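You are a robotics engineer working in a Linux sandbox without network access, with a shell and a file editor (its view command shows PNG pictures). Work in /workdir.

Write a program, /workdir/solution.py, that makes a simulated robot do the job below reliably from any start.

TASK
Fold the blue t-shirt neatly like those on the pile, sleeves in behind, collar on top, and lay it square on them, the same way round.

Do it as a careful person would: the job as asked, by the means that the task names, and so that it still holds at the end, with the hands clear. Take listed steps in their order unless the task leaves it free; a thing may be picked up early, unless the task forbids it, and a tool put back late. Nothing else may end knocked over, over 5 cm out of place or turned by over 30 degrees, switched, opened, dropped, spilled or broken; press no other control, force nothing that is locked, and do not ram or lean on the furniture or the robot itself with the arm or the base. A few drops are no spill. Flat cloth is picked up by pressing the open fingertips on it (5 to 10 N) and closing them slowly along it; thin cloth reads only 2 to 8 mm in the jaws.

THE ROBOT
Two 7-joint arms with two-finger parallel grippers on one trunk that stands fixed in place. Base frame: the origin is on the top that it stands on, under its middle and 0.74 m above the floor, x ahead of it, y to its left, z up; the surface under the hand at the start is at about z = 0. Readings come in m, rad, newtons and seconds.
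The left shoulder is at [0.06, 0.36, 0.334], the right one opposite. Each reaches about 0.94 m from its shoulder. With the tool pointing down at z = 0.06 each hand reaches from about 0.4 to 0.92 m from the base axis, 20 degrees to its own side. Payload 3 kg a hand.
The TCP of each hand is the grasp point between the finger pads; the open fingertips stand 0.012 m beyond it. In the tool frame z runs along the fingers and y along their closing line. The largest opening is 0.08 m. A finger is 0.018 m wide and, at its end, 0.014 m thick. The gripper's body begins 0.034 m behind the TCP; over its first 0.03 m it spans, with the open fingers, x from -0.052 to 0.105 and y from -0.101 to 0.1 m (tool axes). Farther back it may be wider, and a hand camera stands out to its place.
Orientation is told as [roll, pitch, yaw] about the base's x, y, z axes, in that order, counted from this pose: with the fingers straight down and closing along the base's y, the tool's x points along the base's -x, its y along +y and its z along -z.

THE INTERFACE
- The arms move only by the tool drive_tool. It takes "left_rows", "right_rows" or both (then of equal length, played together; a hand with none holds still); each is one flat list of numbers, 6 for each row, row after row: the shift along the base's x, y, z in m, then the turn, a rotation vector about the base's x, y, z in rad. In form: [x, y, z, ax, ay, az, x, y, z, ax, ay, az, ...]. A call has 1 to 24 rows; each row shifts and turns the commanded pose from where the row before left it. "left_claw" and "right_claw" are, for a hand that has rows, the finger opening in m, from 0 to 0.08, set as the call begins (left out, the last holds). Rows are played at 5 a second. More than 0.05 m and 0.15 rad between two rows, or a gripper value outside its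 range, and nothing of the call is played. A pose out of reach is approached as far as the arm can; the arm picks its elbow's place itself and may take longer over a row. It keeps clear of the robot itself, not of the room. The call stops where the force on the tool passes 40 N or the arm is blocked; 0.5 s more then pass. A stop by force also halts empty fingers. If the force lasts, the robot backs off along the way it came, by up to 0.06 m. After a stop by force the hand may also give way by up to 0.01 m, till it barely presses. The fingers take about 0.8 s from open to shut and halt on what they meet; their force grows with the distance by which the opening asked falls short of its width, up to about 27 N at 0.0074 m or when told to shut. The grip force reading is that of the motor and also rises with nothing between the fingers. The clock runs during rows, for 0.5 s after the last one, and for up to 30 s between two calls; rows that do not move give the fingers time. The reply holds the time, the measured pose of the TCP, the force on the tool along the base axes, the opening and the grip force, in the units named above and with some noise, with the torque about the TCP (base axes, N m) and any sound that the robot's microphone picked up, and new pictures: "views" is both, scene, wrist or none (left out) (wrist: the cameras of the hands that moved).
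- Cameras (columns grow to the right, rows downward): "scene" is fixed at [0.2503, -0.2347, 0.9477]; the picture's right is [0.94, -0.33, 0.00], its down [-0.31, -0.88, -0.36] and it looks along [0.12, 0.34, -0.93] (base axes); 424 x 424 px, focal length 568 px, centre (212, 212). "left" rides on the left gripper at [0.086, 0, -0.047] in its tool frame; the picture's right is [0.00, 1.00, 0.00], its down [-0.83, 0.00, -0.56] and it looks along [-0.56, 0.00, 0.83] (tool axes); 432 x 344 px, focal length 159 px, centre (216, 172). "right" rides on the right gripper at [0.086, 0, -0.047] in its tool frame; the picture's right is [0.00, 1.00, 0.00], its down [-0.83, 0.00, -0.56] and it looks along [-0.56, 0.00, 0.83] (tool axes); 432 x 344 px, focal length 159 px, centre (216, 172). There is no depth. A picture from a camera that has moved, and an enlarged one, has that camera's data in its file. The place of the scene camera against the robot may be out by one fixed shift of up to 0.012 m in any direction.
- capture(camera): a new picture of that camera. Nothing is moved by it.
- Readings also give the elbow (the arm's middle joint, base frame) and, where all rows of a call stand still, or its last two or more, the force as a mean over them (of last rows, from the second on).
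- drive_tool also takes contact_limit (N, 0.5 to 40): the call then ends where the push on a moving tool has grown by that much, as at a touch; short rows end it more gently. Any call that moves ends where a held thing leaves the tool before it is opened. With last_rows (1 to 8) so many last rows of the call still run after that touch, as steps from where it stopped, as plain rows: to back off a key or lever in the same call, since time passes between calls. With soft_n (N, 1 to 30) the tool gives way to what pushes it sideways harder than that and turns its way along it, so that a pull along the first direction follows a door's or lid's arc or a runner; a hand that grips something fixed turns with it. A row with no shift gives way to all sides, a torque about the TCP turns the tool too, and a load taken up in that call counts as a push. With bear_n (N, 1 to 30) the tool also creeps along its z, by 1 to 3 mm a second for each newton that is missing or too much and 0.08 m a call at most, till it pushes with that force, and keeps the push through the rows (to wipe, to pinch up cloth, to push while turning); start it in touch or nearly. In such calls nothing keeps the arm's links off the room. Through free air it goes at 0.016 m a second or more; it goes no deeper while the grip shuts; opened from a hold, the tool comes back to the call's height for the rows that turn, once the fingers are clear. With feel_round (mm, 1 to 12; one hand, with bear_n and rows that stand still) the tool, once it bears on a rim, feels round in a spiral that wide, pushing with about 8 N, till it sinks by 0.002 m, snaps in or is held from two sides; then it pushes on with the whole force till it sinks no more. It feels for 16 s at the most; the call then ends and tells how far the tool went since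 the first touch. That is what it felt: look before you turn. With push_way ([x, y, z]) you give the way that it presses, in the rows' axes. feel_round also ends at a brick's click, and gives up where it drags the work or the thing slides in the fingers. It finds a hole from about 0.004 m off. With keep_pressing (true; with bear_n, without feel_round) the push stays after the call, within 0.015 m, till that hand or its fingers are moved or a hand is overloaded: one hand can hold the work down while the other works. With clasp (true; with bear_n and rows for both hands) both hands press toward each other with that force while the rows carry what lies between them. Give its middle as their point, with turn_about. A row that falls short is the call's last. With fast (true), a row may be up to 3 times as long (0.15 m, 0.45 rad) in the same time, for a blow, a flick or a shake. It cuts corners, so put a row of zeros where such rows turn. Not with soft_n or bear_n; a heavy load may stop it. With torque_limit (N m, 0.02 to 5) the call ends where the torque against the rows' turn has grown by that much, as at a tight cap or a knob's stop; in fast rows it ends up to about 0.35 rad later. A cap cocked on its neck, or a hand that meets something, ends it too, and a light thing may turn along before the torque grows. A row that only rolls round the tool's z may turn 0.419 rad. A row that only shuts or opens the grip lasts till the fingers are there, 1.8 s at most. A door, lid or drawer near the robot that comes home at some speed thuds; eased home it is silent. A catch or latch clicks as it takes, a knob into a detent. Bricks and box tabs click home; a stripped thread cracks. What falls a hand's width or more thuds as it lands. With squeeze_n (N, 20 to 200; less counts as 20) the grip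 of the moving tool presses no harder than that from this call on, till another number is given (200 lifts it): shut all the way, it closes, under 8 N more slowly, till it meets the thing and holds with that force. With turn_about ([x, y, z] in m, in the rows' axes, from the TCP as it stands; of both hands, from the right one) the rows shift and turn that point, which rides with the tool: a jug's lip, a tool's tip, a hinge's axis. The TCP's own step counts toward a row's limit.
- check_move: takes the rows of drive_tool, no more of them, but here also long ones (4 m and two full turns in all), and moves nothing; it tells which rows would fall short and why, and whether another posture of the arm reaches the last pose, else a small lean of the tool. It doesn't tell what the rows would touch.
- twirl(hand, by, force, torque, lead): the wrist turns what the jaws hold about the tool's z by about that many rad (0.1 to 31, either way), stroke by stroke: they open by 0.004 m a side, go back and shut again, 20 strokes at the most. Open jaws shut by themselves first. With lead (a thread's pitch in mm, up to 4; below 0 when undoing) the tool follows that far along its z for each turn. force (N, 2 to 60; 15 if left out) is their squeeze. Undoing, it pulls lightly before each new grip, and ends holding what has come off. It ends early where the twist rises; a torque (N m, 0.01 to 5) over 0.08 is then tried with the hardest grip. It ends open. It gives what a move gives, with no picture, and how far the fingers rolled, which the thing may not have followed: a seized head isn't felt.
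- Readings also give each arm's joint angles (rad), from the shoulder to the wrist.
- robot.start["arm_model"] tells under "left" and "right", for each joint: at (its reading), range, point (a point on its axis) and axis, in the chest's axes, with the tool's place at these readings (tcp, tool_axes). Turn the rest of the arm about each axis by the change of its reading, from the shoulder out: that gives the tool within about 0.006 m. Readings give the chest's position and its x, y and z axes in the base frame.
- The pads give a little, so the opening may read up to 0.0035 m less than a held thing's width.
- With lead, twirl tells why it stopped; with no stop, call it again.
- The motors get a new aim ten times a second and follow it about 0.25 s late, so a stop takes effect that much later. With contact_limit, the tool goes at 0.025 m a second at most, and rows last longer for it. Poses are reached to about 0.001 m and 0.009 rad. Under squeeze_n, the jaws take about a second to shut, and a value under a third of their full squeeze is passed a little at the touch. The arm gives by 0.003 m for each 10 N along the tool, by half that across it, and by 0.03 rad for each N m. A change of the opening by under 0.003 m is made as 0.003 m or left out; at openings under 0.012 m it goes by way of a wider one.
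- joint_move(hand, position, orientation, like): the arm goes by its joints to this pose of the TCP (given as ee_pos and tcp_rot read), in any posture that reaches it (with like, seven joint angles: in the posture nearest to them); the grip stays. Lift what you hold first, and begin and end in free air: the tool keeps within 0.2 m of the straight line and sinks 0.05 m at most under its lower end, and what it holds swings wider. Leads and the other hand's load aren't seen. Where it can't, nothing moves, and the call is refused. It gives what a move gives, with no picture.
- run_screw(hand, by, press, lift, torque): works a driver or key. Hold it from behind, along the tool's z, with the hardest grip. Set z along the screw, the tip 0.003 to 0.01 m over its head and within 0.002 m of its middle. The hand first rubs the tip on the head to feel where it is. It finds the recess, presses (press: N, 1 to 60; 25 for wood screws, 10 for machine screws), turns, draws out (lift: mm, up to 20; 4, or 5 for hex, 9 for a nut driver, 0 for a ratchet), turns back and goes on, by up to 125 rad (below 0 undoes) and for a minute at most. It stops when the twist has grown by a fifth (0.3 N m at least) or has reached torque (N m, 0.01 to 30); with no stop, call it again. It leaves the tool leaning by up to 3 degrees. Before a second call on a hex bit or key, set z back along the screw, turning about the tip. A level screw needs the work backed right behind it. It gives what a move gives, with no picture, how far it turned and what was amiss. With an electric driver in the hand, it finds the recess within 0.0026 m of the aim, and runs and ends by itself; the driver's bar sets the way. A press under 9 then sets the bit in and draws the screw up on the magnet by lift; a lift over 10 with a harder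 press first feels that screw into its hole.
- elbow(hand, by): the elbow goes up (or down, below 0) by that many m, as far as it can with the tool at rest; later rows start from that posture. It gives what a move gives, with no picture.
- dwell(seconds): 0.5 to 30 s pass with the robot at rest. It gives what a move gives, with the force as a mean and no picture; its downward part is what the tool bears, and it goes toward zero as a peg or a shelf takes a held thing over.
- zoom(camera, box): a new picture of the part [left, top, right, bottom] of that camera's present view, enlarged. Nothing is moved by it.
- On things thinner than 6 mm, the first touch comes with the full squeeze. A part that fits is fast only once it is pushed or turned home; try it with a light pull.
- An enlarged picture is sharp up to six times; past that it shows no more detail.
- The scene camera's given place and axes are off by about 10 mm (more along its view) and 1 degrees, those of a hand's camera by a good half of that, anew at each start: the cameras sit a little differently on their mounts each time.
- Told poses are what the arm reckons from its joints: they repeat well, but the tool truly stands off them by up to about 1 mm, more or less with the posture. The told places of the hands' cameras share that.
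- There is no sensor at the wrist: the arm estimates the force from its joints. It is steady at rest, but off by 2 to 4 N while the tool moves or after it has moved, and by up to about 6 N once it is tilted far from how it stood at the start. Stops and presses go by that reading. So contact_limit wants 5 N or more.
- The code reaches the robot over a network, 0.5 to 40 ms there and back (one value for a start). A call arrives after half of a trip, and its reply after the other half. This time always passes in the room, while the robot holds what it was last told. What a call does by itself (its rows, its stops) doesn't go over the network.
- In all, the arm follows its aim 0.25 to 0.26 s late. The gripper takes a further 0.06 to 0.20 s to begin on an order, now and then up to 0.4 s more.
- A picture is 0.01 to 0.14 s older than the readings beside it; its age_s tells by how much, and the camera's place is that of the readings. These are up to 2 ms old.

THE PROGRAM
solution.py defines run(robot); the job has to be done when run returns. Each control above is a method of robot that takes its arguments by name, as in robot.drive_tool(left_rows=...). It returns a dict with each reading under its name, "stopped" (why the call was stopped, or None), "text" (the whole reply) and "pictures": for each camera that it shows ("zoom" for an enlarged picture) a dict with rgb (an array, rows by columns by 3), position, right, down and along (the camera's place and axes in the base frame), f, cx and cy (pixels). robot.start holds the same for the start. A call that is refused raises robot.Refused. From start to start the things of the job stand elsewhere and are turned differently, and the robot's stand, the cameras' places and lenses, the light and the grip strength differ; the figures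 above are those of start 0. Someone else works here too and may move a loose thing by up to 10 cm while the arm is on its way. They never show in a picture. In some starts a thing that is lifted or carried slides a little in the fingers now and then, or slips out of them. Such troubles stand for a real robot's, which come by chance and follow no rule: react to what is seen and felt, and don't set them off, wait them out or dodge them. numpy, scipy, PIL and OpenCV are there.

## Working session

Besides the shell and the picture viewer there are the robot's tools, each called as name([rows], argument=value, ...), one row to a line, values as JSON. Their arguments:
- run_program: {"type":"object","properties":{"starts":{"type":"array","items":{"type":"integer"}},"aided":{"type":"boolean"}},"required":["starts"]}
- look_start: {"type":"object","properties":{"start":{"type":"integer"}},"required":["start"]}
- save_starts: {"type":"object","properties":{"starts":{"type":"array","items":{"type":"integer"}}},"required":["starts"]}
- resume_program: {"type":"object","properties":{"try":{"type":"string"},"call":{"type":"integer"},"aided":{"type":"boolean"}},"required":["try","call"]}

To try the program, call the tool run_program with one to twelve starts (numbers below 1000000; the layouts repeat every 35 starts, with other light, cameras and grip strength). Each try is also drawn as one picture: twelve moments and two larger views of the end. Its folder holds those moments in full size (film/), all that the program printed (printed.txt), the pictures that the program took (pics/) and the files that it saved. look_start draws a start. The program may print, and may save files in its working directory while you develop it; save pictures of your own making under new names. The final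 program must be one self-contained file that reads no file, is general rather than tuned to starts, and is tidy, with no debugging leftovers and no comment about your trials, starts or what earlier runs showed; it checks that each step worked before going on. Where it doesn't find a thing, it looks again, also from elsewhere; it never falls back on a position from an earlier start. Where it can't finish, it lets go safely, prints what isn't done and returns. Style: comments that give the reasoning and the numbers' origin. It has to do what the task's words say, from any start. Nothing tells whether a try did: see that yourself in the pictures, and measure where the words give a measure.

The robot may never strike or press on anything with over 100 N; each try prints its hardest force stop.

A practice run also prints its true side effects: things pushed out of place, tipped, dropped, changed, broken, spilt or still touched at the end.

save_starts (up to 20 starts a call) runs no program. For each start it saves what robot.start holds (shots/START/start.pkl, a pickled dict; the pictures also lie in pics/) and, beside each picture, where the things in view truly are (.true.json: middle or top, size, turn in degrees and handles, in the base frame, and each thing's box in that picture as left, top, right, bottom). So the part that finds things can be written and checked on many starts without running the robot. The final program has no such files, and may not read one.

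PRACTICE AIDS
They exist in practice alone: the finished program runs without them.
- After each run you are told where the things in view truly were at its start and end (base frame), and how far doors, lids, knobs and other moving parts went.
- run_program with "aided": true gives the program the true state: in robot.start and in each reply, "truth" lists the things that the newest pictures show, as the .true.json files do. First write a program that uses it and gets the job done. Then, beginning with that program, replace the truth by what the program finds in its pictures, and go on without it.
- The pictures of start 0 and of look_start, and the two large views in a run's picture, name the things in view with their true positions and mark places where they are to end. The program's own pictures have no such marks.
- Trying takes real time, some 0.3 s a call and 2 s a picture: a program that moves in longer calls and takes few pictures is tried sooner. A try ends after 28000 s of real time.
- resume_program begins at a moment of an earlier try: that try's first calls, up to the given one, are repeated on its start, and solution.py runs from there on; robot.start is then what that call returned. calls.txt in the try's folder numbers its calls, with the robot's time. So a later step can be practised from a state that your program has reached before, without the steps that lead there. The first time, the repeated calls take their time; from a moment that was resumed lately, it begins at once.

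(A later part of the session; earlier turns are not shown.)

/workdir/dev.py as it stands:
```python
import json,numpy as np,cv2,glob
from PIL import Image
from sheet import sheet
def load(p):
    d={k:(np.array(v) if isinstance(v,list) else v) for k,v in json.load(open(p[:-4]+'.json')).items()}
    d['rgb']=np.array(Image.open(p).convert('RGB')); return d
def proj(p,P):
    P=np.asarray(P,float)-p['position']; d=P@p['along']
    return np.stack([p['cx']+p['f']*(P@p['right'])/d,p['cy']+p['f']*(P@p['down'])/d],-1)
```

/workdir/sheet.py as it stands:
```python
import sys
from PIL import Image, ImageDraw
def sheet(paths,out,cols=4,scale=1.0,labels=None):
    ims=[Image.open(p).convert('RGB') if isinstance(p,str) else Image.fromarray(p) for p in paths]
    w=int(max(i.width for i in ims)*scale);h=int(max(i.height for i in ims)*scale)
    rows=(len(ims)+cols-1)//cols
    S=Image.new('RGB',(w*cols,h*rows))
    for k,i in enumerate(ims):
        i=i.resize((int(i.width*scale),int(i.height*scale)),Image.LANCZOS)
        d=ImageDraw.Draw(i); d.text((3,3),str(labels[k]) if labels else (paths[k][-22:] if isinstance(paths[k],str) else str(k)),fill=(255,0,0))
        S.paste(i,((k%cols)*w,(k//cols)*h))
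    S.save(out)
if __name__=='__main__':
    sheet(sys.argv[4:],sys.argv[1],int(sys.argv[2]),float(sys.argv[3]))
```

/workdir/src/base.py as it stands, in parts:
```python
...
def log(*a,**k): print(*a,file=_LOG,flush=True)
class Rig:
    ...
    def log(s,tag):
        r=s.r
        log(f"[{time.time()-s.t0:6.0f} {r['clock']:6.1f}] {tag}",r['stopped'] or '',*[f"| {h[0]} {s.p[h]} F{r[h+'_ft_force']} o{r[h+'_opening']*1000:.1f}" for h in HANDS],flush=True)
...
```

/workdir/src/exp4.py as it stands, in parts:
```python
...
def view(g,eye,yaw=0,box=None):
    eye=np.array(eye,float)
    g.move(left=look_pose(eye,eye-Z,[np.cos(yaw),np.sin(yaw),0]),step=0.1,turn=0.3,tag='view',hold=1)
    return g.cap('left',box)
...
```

View /tmp/a.png

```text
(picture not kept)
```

```bash
cd /workdir
cat > src/a_head.py <<'E'
"""Fold a crumpled t-shirt and lay it on the pile of folded ones."""
import cv2
import numpy as np
from scipy import ndimage
from scipy.optimize import least_squares
from scipy.spatial.transform import Rotation

HANDS = ("left", "right")
SIDE = {"left": 1.0, "right": -1.0}
OTHER = {"left": "right", "right": "left"}
UP = np.array([0.0, 0.0, 1.0])
QUARTER = np.pi / 2

# The robot, from its description.
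SHOULDER = {"left": np.array([0.06, 0.36]), "right": np.array([0.06, -0.36])}
MAST = np.array([0.01, 0.0])          # foot of the camera mast between the arms
CAMERA_AT = np.array([0.086, 0.0, -0.047])
CAMERA_AXES = np.array([[0.0, 1.0, 0.0], [-0.827, 0.0, -0.562], [-0.562, 0.0, 0.827]]).T
TOOL_DOWN = np.diag([-1.0, 1.0, -1.0])   # the tool's axes at roll = pitch = yaw = 0

# The garment, measured in pictures of it lying flat (m). "Along" counts from the hem.
LENGTH = 0.44
HALF_WIDTH = 0.163
PILE_SIZE = np.array([0.229, 0.189])  # a folded shirt, along and across
PILE_TOP = 0.048


class Trouble(Exception):
    """A step did not come out as meant."""


def unit(v):
    return v / np.linalg.norm(v)


def heading(angle):
    return np.array([np.cos(angle), np.sin(angle)])


def bearing(v):
    return np.arctan2(v[1], v[0])


def left_of(v):
    return np.array([-v[1], v[0]])


def wrap(angle):
    return (angle + np.pi) % (2 * np.pi) - np.pi


def at(xy, z):
    return np.array([xy[0], xy[1], z])


class Frame:
    """A place and a direction on the table; frame(a, b) lies a along it and b to its left."""

    def __init__(self, origin, angle):
        self.origin, self.angle = np.asarray(origin, float), float(angle)
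        self.along = heading(angle)
        self.across = left_of(self.along)

    def __call__(self, a, b=0.0):
        return self.origin + np.multiply.outer(a, self.along) + np.multiply.outer(b, self.across)

    def local(self, xy):
        return (np.asarray(xy)[..., :2] - self.origin) @ np.stack([self.along, self.across], 1)

    def __repr__(self):
        return f"({self.origin[0]:.3f}, {self.origin[1]:.3f}) at {np.degrees(self.angle):.0f} deg"


E
cat > src/c_vision.py <<'E'
# ---------------------------------------------------------------- pictures

CELL = 0.002                          # side of a cell of the table's map (m)
GRID = np.stack(np.meshgrid(np.arange(-0.1, 0.95, CELL), np.arange(-0.8, 0.8, CELL), indexing="ij"), -1)


def project(picture, points):
    rays = points - picture["position"]
    depth = np.maximum(rays @ picture["along"], 1e-6)
    return (picture["cx"] + picture["f"] * (rays @ picture["right"]) / depth - 0.5,
            picture["cy"] + picture["f"] * (rays @ picture["down"]) / depth - 0.5)


def cell_of(xy):
    return (np.asarray(xy) - GRID[0, 0]) / CELL


def sample(layer, xy):
    """The values of a map at places on the table."""
    return ndimage.map_coordinates(layer.astype(np.float32), np.moveaxis(cell_of(xy), -1, 0), order=1, mode="nearest")


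def disc(radius):
    n = 2 * int(round(radius / CELL)) + 1
    return cv2.getStructuringElement(cv2.MORPH_ELLIPSE, (n, n))


def opened(mask, radius):
    return cv2.morphologyEx(mask.astype(np.uint8), cv2.MORPH_OPEN, disc(radius)) > 0


def grown(mask, radius):
    return cv2.dilate(mask.astype(np.uint8), disc(radius)) > 0


def blobs(mask, least_area):
    """The connected parts of a mask, the largest first."""
    labels, count = ndimage.label(mask)
    areas = np.bincount(labels.ravel(), minlength=count + 1) * CELL ** 2
    return [labels == k for k in np.argsort(-areas) if k and areas[k] >= least_area]


def area(mask):
    return mask.sum() * CELL ** 2


def outline(mask):
    """A blob's border as points on the table, anticlockwise, a cell or so apart."""
    contours, _ = cv2.findContours(mask.astype(np.uint8), cv2.RETR_EXTERNAL, cv2.CHAIN_APPROX_NONE)
    points = GRID[0, 0] + max(contours, key=len)[:, 0, ::-1] * CELL
    return points if cv2.contourArea(points.astype(np.float32), oriented=True) > 0 else points[::-1]


class View:
    """A picture laid onto the level plane at height z, and what its colours show."""

    def __init__(self, picture, z=0.004):
        self.picture = picture
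        u, v = project(picture, np.dstack([GRID, np.full(GRID.shape[:2], z)]))
        rows, columns = picture["rgb"].shape[:2]
        self.seen = (u >= 0) & (u <= columns - 1) & (v >= 0) & (v <= rows - 1)
        self.rgb = cv2.remap(picture["rgb"].astype(np.float32), u.astype(np.float32), v.astype(np.float32),
                             cv2.INTER_LINEAR, borderMode=cv2.BORDER_REPLICATE)
        r, g, b = np.moveaxis(cv2.GaussianBlur(self.rgb, (0, 0), 0.7), -1, 0)
        # Wood and floor are redder than blue even in shadow, and the robot is grey. Against
        # the bright wood the blue wins only a little inside a blurred edge, which is fine.
        self.blue = self.seen & (b - r > 0.05 * (b + r) + 2) & (b >= g)
        # The print is what the blue encloses; its outer arc is a red that wood never has.
        self.red = self.seen & (r > 1.45 * g) & (r > 1.15 * b) & (r > 70) & (b > 0.75 * g)
        self.cloth = ndimage.binary_fill_holes(opened(self.blue, 0.003))


class Table:
    """The table's far and right edges. The frame's origin is the near-right end of the far edge's
    normal through the base's origin, so 'along' points off the table."""

    def __init__(self, view):
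        bright = np.log(cv2.GaussianBlur(view.rgb[..., 1], (0, 0), 1.5) + 10)

        def step(normal, distances, stretch):
            """How much brighter it is just inside than just outside of each line."""
            points = distances[:, None, None] * normal + stretch[None, :, None] * left_of(normal)
            rise = sample(bright, points - 0.008 * normal) - sample(bright, points + 0.008 * normal)
            return (np.clip(rise, -0.5, 0.5) * sample(view.seen, points)).mean(1)

        distances, stretch = np.arange(0.3, 0.85, 0.004), np.arange(-0.35, 0.55, 0.01)
        angles = np.radians(np.arange(-70, 70.1, 1.0))
        steps = np.array([step(heading(a), distances, stretch) for a in angles])
        steps = ndimage.uniform_filter1d(steps, 3, axis=1)
        i, j = np.unravel_index(steps.argmax(), steps.shape)
        self.sure = steps[i, j] > 0.15
        self.out, self.far = heading(angles[i]), distances[j]
        sides = step(-left_of(self.out), distances, np.arange(self.far - 0.25, self.far, 0.01))
        self.right = distances[sides.argmax()] if sides.max() > 0.2 else distances[-1]

    def beyond(self, xy):
        """How far a place lies off the table (below 0: on it)."""
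        xy = np.asarray(xy)
        return np.maximum(xy @ self.out - self.far, -xy @ left_of(self.out) - self.right)


def rectangle(mask):
    """The smallest rectangle round a blob: a frame in its middle along its longer side, and its size."""
    middle, size, degrees = cv2.minAreaRect(outline(mask).astype(np.float32))
    longer = int(size[1] > size[0])
    return Frame(middle, np.radians(degrees) + longer * QUARTER), np.array([size[longer], size[1 - longer]]) + CELL


def find_pile(view, table):
    """The folded shirts: a frame in their middle that points from the collar to the fold, and their mask.

    They are the blue rectangle with the whole print on it; the print lies toward the fold."""
    best = None
    for blob in blobs(opened(view.cloth & (table.beyond(GRID) < 0.04), 0.012), 0.025):
        frame, size = rectangle(blob)
        arc = blob & view.red
        misfit = np.abs(size - PILE_SIZE).max()
        if misfit < 0.04 and area(blob) > 0.8 * size.prod() and area(arc) > 0.001:
            if frame.local(GRID[arc].mean(0))[0] < 0:
                frame = Frame(frame.origin, wrap(frame.angle + np.pi))
            if best is None or misfit < best[0]:
                best = (misfit, frame, blob)
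    return best[1:] if best else (None, None)


E
cat > t1.py <<'E'
from dev import *
exec(open('src/a_head.py').read()+open('src/c_vision.py').read())
import time
ims=[]
for s in (2,8,11,12,17,19,27,7,13,24,45,66):
    p=load(f'runs/008_start{s}/pics/002_left.png'); t0=time.time()
    v=View(p); T=Table(v); vp=View(p,0.04); f,m=find_pile(vp,T)
    print(s,T.sure,round(np.degrees(bearing(T.out))),T.far.round(3),T.right.round(3),f,None if f is None else (rectangle(m)[1].round(3),area(m&vp.red),f.local(GRID[m&vp.red].mean(0)).round(3)),round(time.time()-t0,2))
    im=v.rgb.astype('u1').copy(); im[v.cloth&~ndimage.binary_erosion(v.cloth)]=(0,255,0); im[abs(T.beyond(GRID))<0.002]=(0,255,255); im[v.red&v.cloth]=(255,0,255)
    ims.append(im[::-1,::-1][80:,100:])
sheet(ims,'/tmp/a.png',4,0.6)
E
python3 t1.py
```

```text
2 True -45 0.42 0.848 (0.555, 0.195) at -45 deg (array([0.217, 0.175]), np.float64(0.001888), array([0.01 , 0.015])) 0.33
8 True -45 0.416 0.848 (0.545, 0.252) at -19 deg (array([0.219, 0.178]), np.float64(0.002732), array([ 0.016, -0.001])) 0.33
11 True -45 0.416 0.848 (0.521, 0.236) at -65 deg (array([0.212, 0.176]), np.float64(0.0026279999999999997), array([0.008, 0.014])) 0.36
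12 True -45 0.42 0.848 (0.600, 0.242) at -30 deg (array([0.212, 0.172]), np.float64(0.002596), array([0.014, 0.001])) 0.31
17 True -46 0.408 0.848 (0.510, 0.233) at -47 deg (array([0.214, 0.175]), np.float64(0.00274), array([ 0.013, -0.001])) 0.36
19 True -45 0.468 0.304 (0.583, 0.204) at -32 deg (array([0.22 , 0.178]), np.float64(0.0018759999999999998), array([0.015, 0.021])) 0.31
27 True -45 0.412 0.848 (0.535, 0.186) at -42 deg (array([0.213, 0.175]), np.float64(0.002816), array([0.013, 0.001])) 0.35
7 True -1 0.608 0.72 (0.386, 0.147) at 11 deg (array([0.207, 0.17 ]), np.float64(0.003072), array([0.011, 0.002])) 0.31
13 True 0 0.516 0.564 (0.318, 0.317) at 18 deg (array([0.21 , 0.175]), np.float64(0.002264), array([0.01, 0.01])) 0.31
24 True 0 0.616 0.66 (0.397, 0.232) at 16 deg (array([0.212, 0.172]), np.float64(0.0030239999999999998), array([ 0.014, -0.   ])) 0.32
45 True 0 0.624 0.524 (0.432, 0.340) at 13 deg (array([0.217, 0.177]), np.float64(0.0021119999999999997), array([0.013, 0.011])) 0.31
66 True 0 0.568 0.496 (0.357, 0.352) at 14 deg (array([0.204, 0.17 ]), np.float64(0.002892), array([0.012, 0.003])) 0.42
```

View /tmp/a.png

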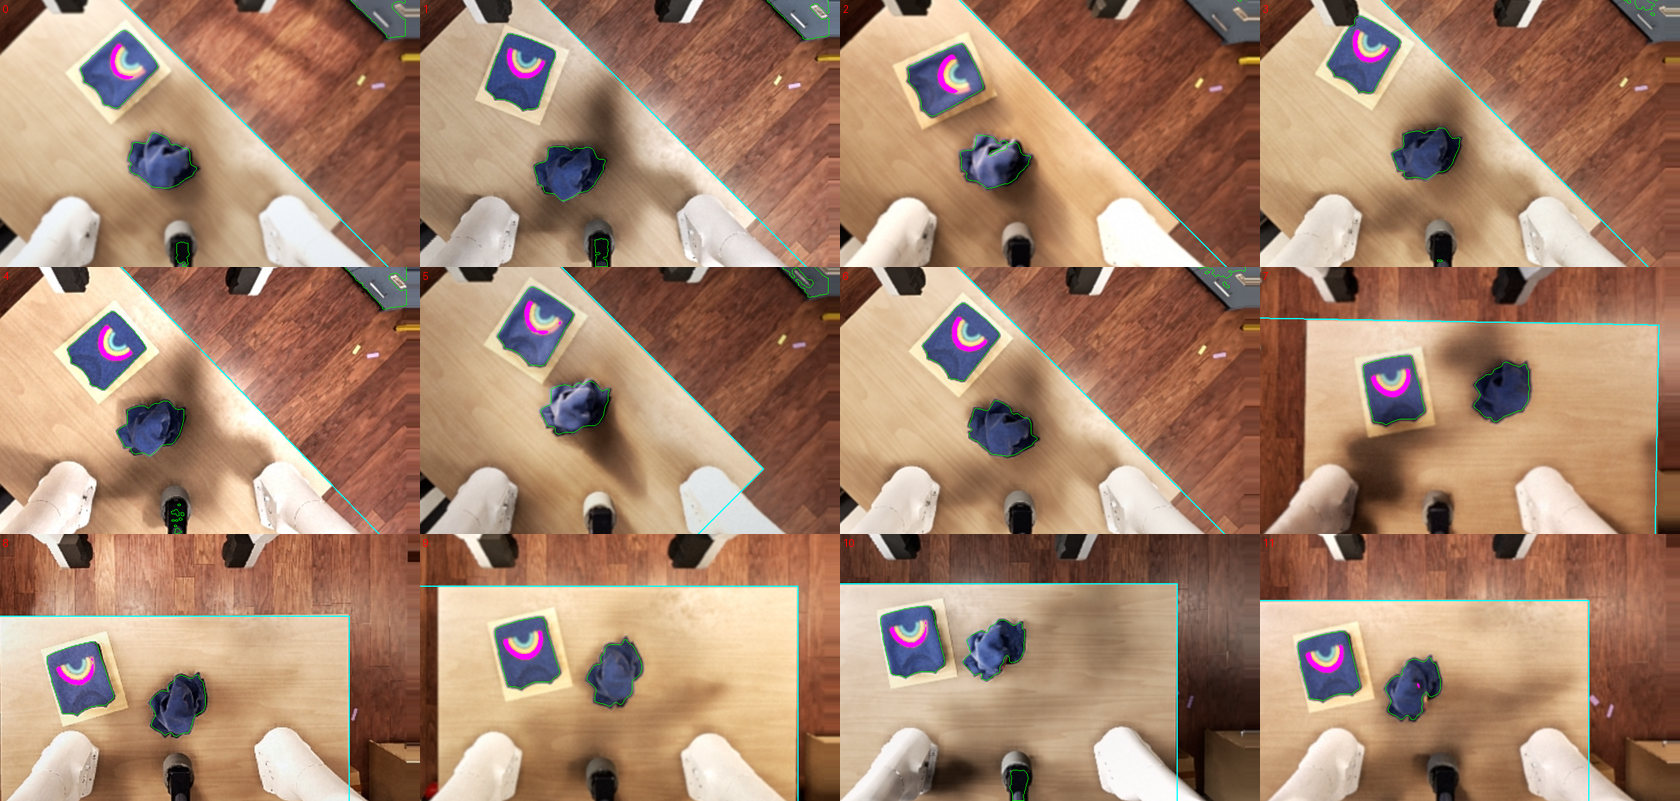

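```bash
cd /workdir; ls; ls src runs | head -100
```

```text
dev.py
ortho0.py
pics
runs
sheet.py
shots
solution.py
src
start0
t1.py
runs:
002_start1
004_start0
005_start0
005_start14
005_start24
005_start6
006_start14
006_start16
006_start22
006_start25
006_start34
006_start6
007_start15
007_start20
007_start22
007_start25
007_start30
007_start31
007_start32
007_start34
008_start11
008_start12
008_start13
008_start17
008_start19
008_start2
008_start24
008_start27
008_start45
008_start66
008_start7
008_start8

src:
a_head.py
base.py
c_vision.py
exp1.py
exp2.py
exp3.py
exp4.py
```

```bash
cd /workdir; cat src/base.py; echo ------; cat src/exp3.py
```

```text
import numpy as np, time, json, os, cv2
from scipy.spatial.transform import Rotation as Ro, Slerp
np.set_printoptions(precision=3,suppress=True,linewidth=200)
HANDS=('left','right')
T0=np.diag([-1.,1.,-1.])
def rot(yaw=0,pitch=0,roll=0):
    return Ro.from_euler('xyz',[roll,pitch,yaw])
_LOG=open('log.txt','a')
def log(*a,**k): print(*a,file=_LOG,flush=True)
class Rig:
    def __init__(s,robot):
        s.robot=robot; s.t0=time.time(); s.take(robot.start); s.n=0
    def take(s,r):
        s.r=r
        s.p={h:np.array(r[h+'_ee_pos']) for h in HANDS}
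        s.R={h:Ro.from_euler('xyz',r[h+'_tcp_rot']) for h in HANDS}
    def log(s,tag):
        r=s.r
        log(f"[{time.time()-s.t0:6.0f} {r['clock']:6.1f}] {tag}",r['stopped'] or '',*[f"| {h[0]} {s.p[h]} F{r[h+'_ft_force']} o{r[h+'_opening']*1000:.1f}" for h in HANDS],flush=True)
    def move(s,left=None,right=None,claw={},step=0.045,turn=0.14,tag='',hold=0,**kw):
        way={h:([w] if isinstance(w,tuple) else list(w)) for h,w in(('left',left),('right',right)) if w is not None}
        rows={h:[] for h in way}; cur={h:(s.p[h],s.R[h]) for h in way}
        for k in range(max(len(w) for w in way.values())):
            seg={}
            for h,w in way.items():
                p,R=w[min(k,len(w)-1)]
                p=cur[h][0] if p is None else np.array(p,float); R=cur[h][1] if R is None else R
                seg[h]=(p-cur[h][0],(R*cur[h][1].inv()).as_rotvec()); cur[h]=(p,R)
            n=int(max(1,*[np.ceil(max(np.linalg.norm(d)/step,np.linalg.norm(a)/turn)) for d,a in seg.values()]))
            for h,(d,a) in seg.items(): rows[h]+=[np.r_[d,a]/n]*n
        for h in rows: rows[h]+=[np.zeros(6)]*hold
        if step>0.05 or turn>0.15: kw['fast']=True
        return s.rows(rows,claw,tag,**kw)
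    def rows(s,rows,claw={},tag='',**kw):
        N=len(next(iter(rows.values())))
        for i in range(0,N,24):
            a={h+'_rows':[float(x) for x in np.ravel(rows[h][i:i+24])] for h in rows}
            a.update({h+'_claw':float(c) for h,c in claw.items()})
            s.take(s.robot.drive_tool(**a,**kw)); s.log(tag)
            if s.r['stopped']: break
        return s.r
    def still(s,hands,n,claw={},tag='',**kw):
        return s.rows({h:[np.zeros(6)]*n for h in hands},claw,tag,**kw)
    def cap(s,c,box=None):
        r=s.robot.capture(camera=c) if box is None else s.robot.zoom(camera=c,box=[int(b) for b in box])
        p=r['pictures'][c if box is None else 'zoom']
        if r.get('truth'):
            s.truth=r['truth']
            for t in s.truth:
                if t['name']=='blue t-shirt': log('   truth',{k:t[k] for k in('own_corners','neck','lies_open','top_z')})
        return p
def look_pose(eye,at,up=None):
    """TCP pose that puts the hand camera at eye looking at 'at', the fingers toward 'up' (picture's down)"""
    eye=np.array(eye,float); a=np.array(at,float)-eye; a/=np.linalg.norm(a)
    d=np.array(up,float); d=d-a*(d@a); d/=np.linalg.norm(d); r=np.cross(d,a)
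    C=np.array([[0,1,0],[-.827,0,-.562],[-.562,0,.827]]).T
    M=np.stack([r,d,a],1)@np.linalg.inv(C)
    u,_,v=np.linalg.svd(M); M=u@v
    return eye-M@np.array([.086,0,-.047]),Ro.from_matrix(M@T0)
------
Z=np.array([0,0,1.]); X=np.array([1.,0,0]); Y=np.array([0,1.,0])
def tee(T): return [t for t in T if t['name']=='blue t-shirt'][0]
def lean(yaw,ang,toward=0):
    return Ro.from_rotvec(ang*np.array([-np.sin(toward),np.cos(toward),0]))*rot(yaw)
def top_look(g,mid):
    g.move(left=[(g.p['left']+Z*0.06+X*0.03,None),([0.45,0.35,0.35],rot(-1))],right=[(g.p['right']+Z*0.06+X*0.03,None),look_pose(mid+Z*0.5+X*0.1,mid+X*0.1,[1,0,0])],claw={h:0.08 for h in HANDS},step=0.1,turn=0.3,tag='away')
    g.cap('right',[76,30,356,253])
def reach(g):
    g.move(left=([0.4,0.2,0.15],rot(-1.0)),right=([0.4,-0.5,0.3],rot(0)),step=0.1,turn=0.3)
    first=True
    for yaw in(0,-90,-180):
      for ang,tow in((0,0),(25,0),(25,-45),(25,-90)):
        log('yaw',yaw,'lean',ang,tow)
        for y in(0.25,0.2,0.15,0.1,0.05,0,-0.1,-0.2):
            R=lean(np.radians(yaw),np.radians(ang),np.radians(tow))
            rows=[np.r_[np.array([0.33,y,0.03])-g.p['left'],(R*g.R['left'].inv()).as_rotvec()]]+[np.r_[-0.015,0,0,0,0,0]]*18
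            try: t=g.robot.check_move(left_rows=[float(x) for x in np.ravel(rows)])['text']
            except Exception as e: t=str(e)
            log('  y',y,t[:600 if first else 260].replace('\n',' / ')); first=False
def run(robot):
    g=Rig(robot); S=int(os.getcwd().split('start')[-1])
    if S==25: return reach(g)
    t=tee(robot.start['truth']); c=np.array(t['centre']); n=np.array(t['neck'])
    u=(n-c)[:2]; u/=np.linalg.norm(u); v=np.array([-u[1],u[0]]); a=np.arctan2(u[1],u[0])%(2*np.pi)-np.pi
    H=lambda x,y,z=0:np.r_[c[:2]+u*x+v*y,z]
    V={31:'A',34:'B',30:'C',20:'D',22:'E',32:'F',15:'G'}[S]
    A,B=H(0.078,-0.079),H(-0.107,0.053)
    g.move(left=[([0.3,0.25,0.3],rot(a/2))],right=[([0.5,-0.25,0.3],rot(1.5))],claw={'left':0.045,'right':0.045},step=0.12,turn=0.4)
    g.move(left=[(A+Z*0.17,rot(a)),(A+Z*0.04,None),(A+Z*0.015,None)],right=[(B+Z*0.17,rot(a+np.pi)),(B+Z*0.04,None),(B+Z*0.015,None)],step=0.07,turn=0.4,tag='over')
    g.still(HANDS,1,{h:0 for h in HANDS},'shut')
    yc=-0.04; m0=(A+B)/2; e=(A-B)/np.linalg.norm(A-B); half=0.217
    path=[np.array([x,yc,z]) for x,z in((0.27,0.40),(0.27,0.27),(0.53,0.05),(0.55,0.025))]
    g.move(left=[(m0+e*0.14+Z*0.22,None)]+[(p+Y*half,rot(-np.pi/2)) for p in path],right=[(m0-e*0.14+Z*0.22,None)]+[(p-Y*half,rot(np.pi/2)) for p in path],step=0.06,turn=0.3,tag='lift+lay')
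    g.still(HANDS,1,{h:0.04 for h in HANDS},'open')
    top_look(g,np.array([0.38,yc,0]))
    t=tee(g.truth); oc=np.array(t['own_corners']); oc[:,2]=0; neck=np.array(t['neck'])*[1,1,0]
    hl,hr=oc[1],oc[0]; w=(hl-hr)/np.linalg.norm(hl-hr); f=np.cross(w,Z); th=np.arctan2(f[1],f[0])
    hl=hl+w*0.006-f*0.006; hr=hr-w*0.006-f*0.006
    op=0.04; zz=0.0135
    if V in 'ABCD':
        ds,dl,yaw={'A':(0.03,0.014,-90),'B':(0.014,0.03,0),'C':(0.012,0.012,-45),'D':(0.016,0.008,0)}[V]
        yaw=np.radians(yaw)
        P={'left':hl+f*ds-w*dl,'right':hr+f*ds+w*dl}
    else:
        ds,dl={'E':(0.022,0.1),'F':(0.05,0.15),'G':(0.022,0.1)}[V]; yaw=-np.pi/2; zz=0.0175; op=0.035
        P={'left':neck+f*ds+w*dl,'right':neck+f*ds-w*dl}
    sg={'left':1,'right':-1}
    g.move(**{h:[(P[h]+Z*0.15,rot(th+sg[h]*yaw)),(P[h]+Z*0.03,None),(P[h]+Z*zz,None)] for h in HANDS},claw={h:op for h in HANDS},step=0.07,turn=0.4,tag='over')
    g.cap('left',[116,130,316,290])
    g.still(HANDS,1,{h:0 for h in HANDS},'shut')
    g.cap('left',[116,130,316,290])
    if V in 'ABCD':
        half=0.1625-dl+0.002; yc=-0.01
        up=[np.array([x,yc,z]) for x,z in((0.42,0.2),(0.58,0.50))]
        g.move(**{h:[(p+Y*half*sg[h],rot(sg[h]*(-np.pi/2 if k else yaw))) for k,p in enumerate(up)] for h in HANDS},step=0.06,turn=0.3,tag='lift')
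        g.cap('left'); g.cap('scene')
        path=[np.array([x,yc,z]) for x,z in((0.62,0.43),(0.3,0.1),(0.2,0.035))]
        g.move(**{h:[(p+Y*half*sg[h],lean(sg[h]*(-np.pi/2 if k<2 else -1.0),[0,0.3,0.4][k])) for k,p in enumerate(path)] for h in HANDS},tag='lay')
        g.cap('scene')
    else:
        half=dl; yc=-0.02; yw={'E':-np.pi/2-1.4,'F':-np.pi/2,'G':-np.pi/2+1.4}[V]
        up=[np.array([x,yc,z]) for x,z in((0.42,0.2),(0.3,0.52))]
        g.move(**{h:[(p+Y*half*sg[h],rot(sg[h]*(yw if k else yaw))) for k,p in enumerate(up)] for h in HANDS},step=0.06,turn=0.3,tag='lift')
        g.cap('left'); g.cap('scene')
        path=[np.array([x,yc,z]) for x,z in((0.2,0.47),(0.2,0.40),(0.5,0.08),(0.58,0.03))]
        g.move(**{h:[(p+Y*half*sg[h],None) for k,p in enumerate(path)] for h in HANDS},tag='lay')
    g.still(HANDS,1,{h:0.04 for h in HANDS},'open')
    top_look(g,np.array([0.38,yc,0]))
```

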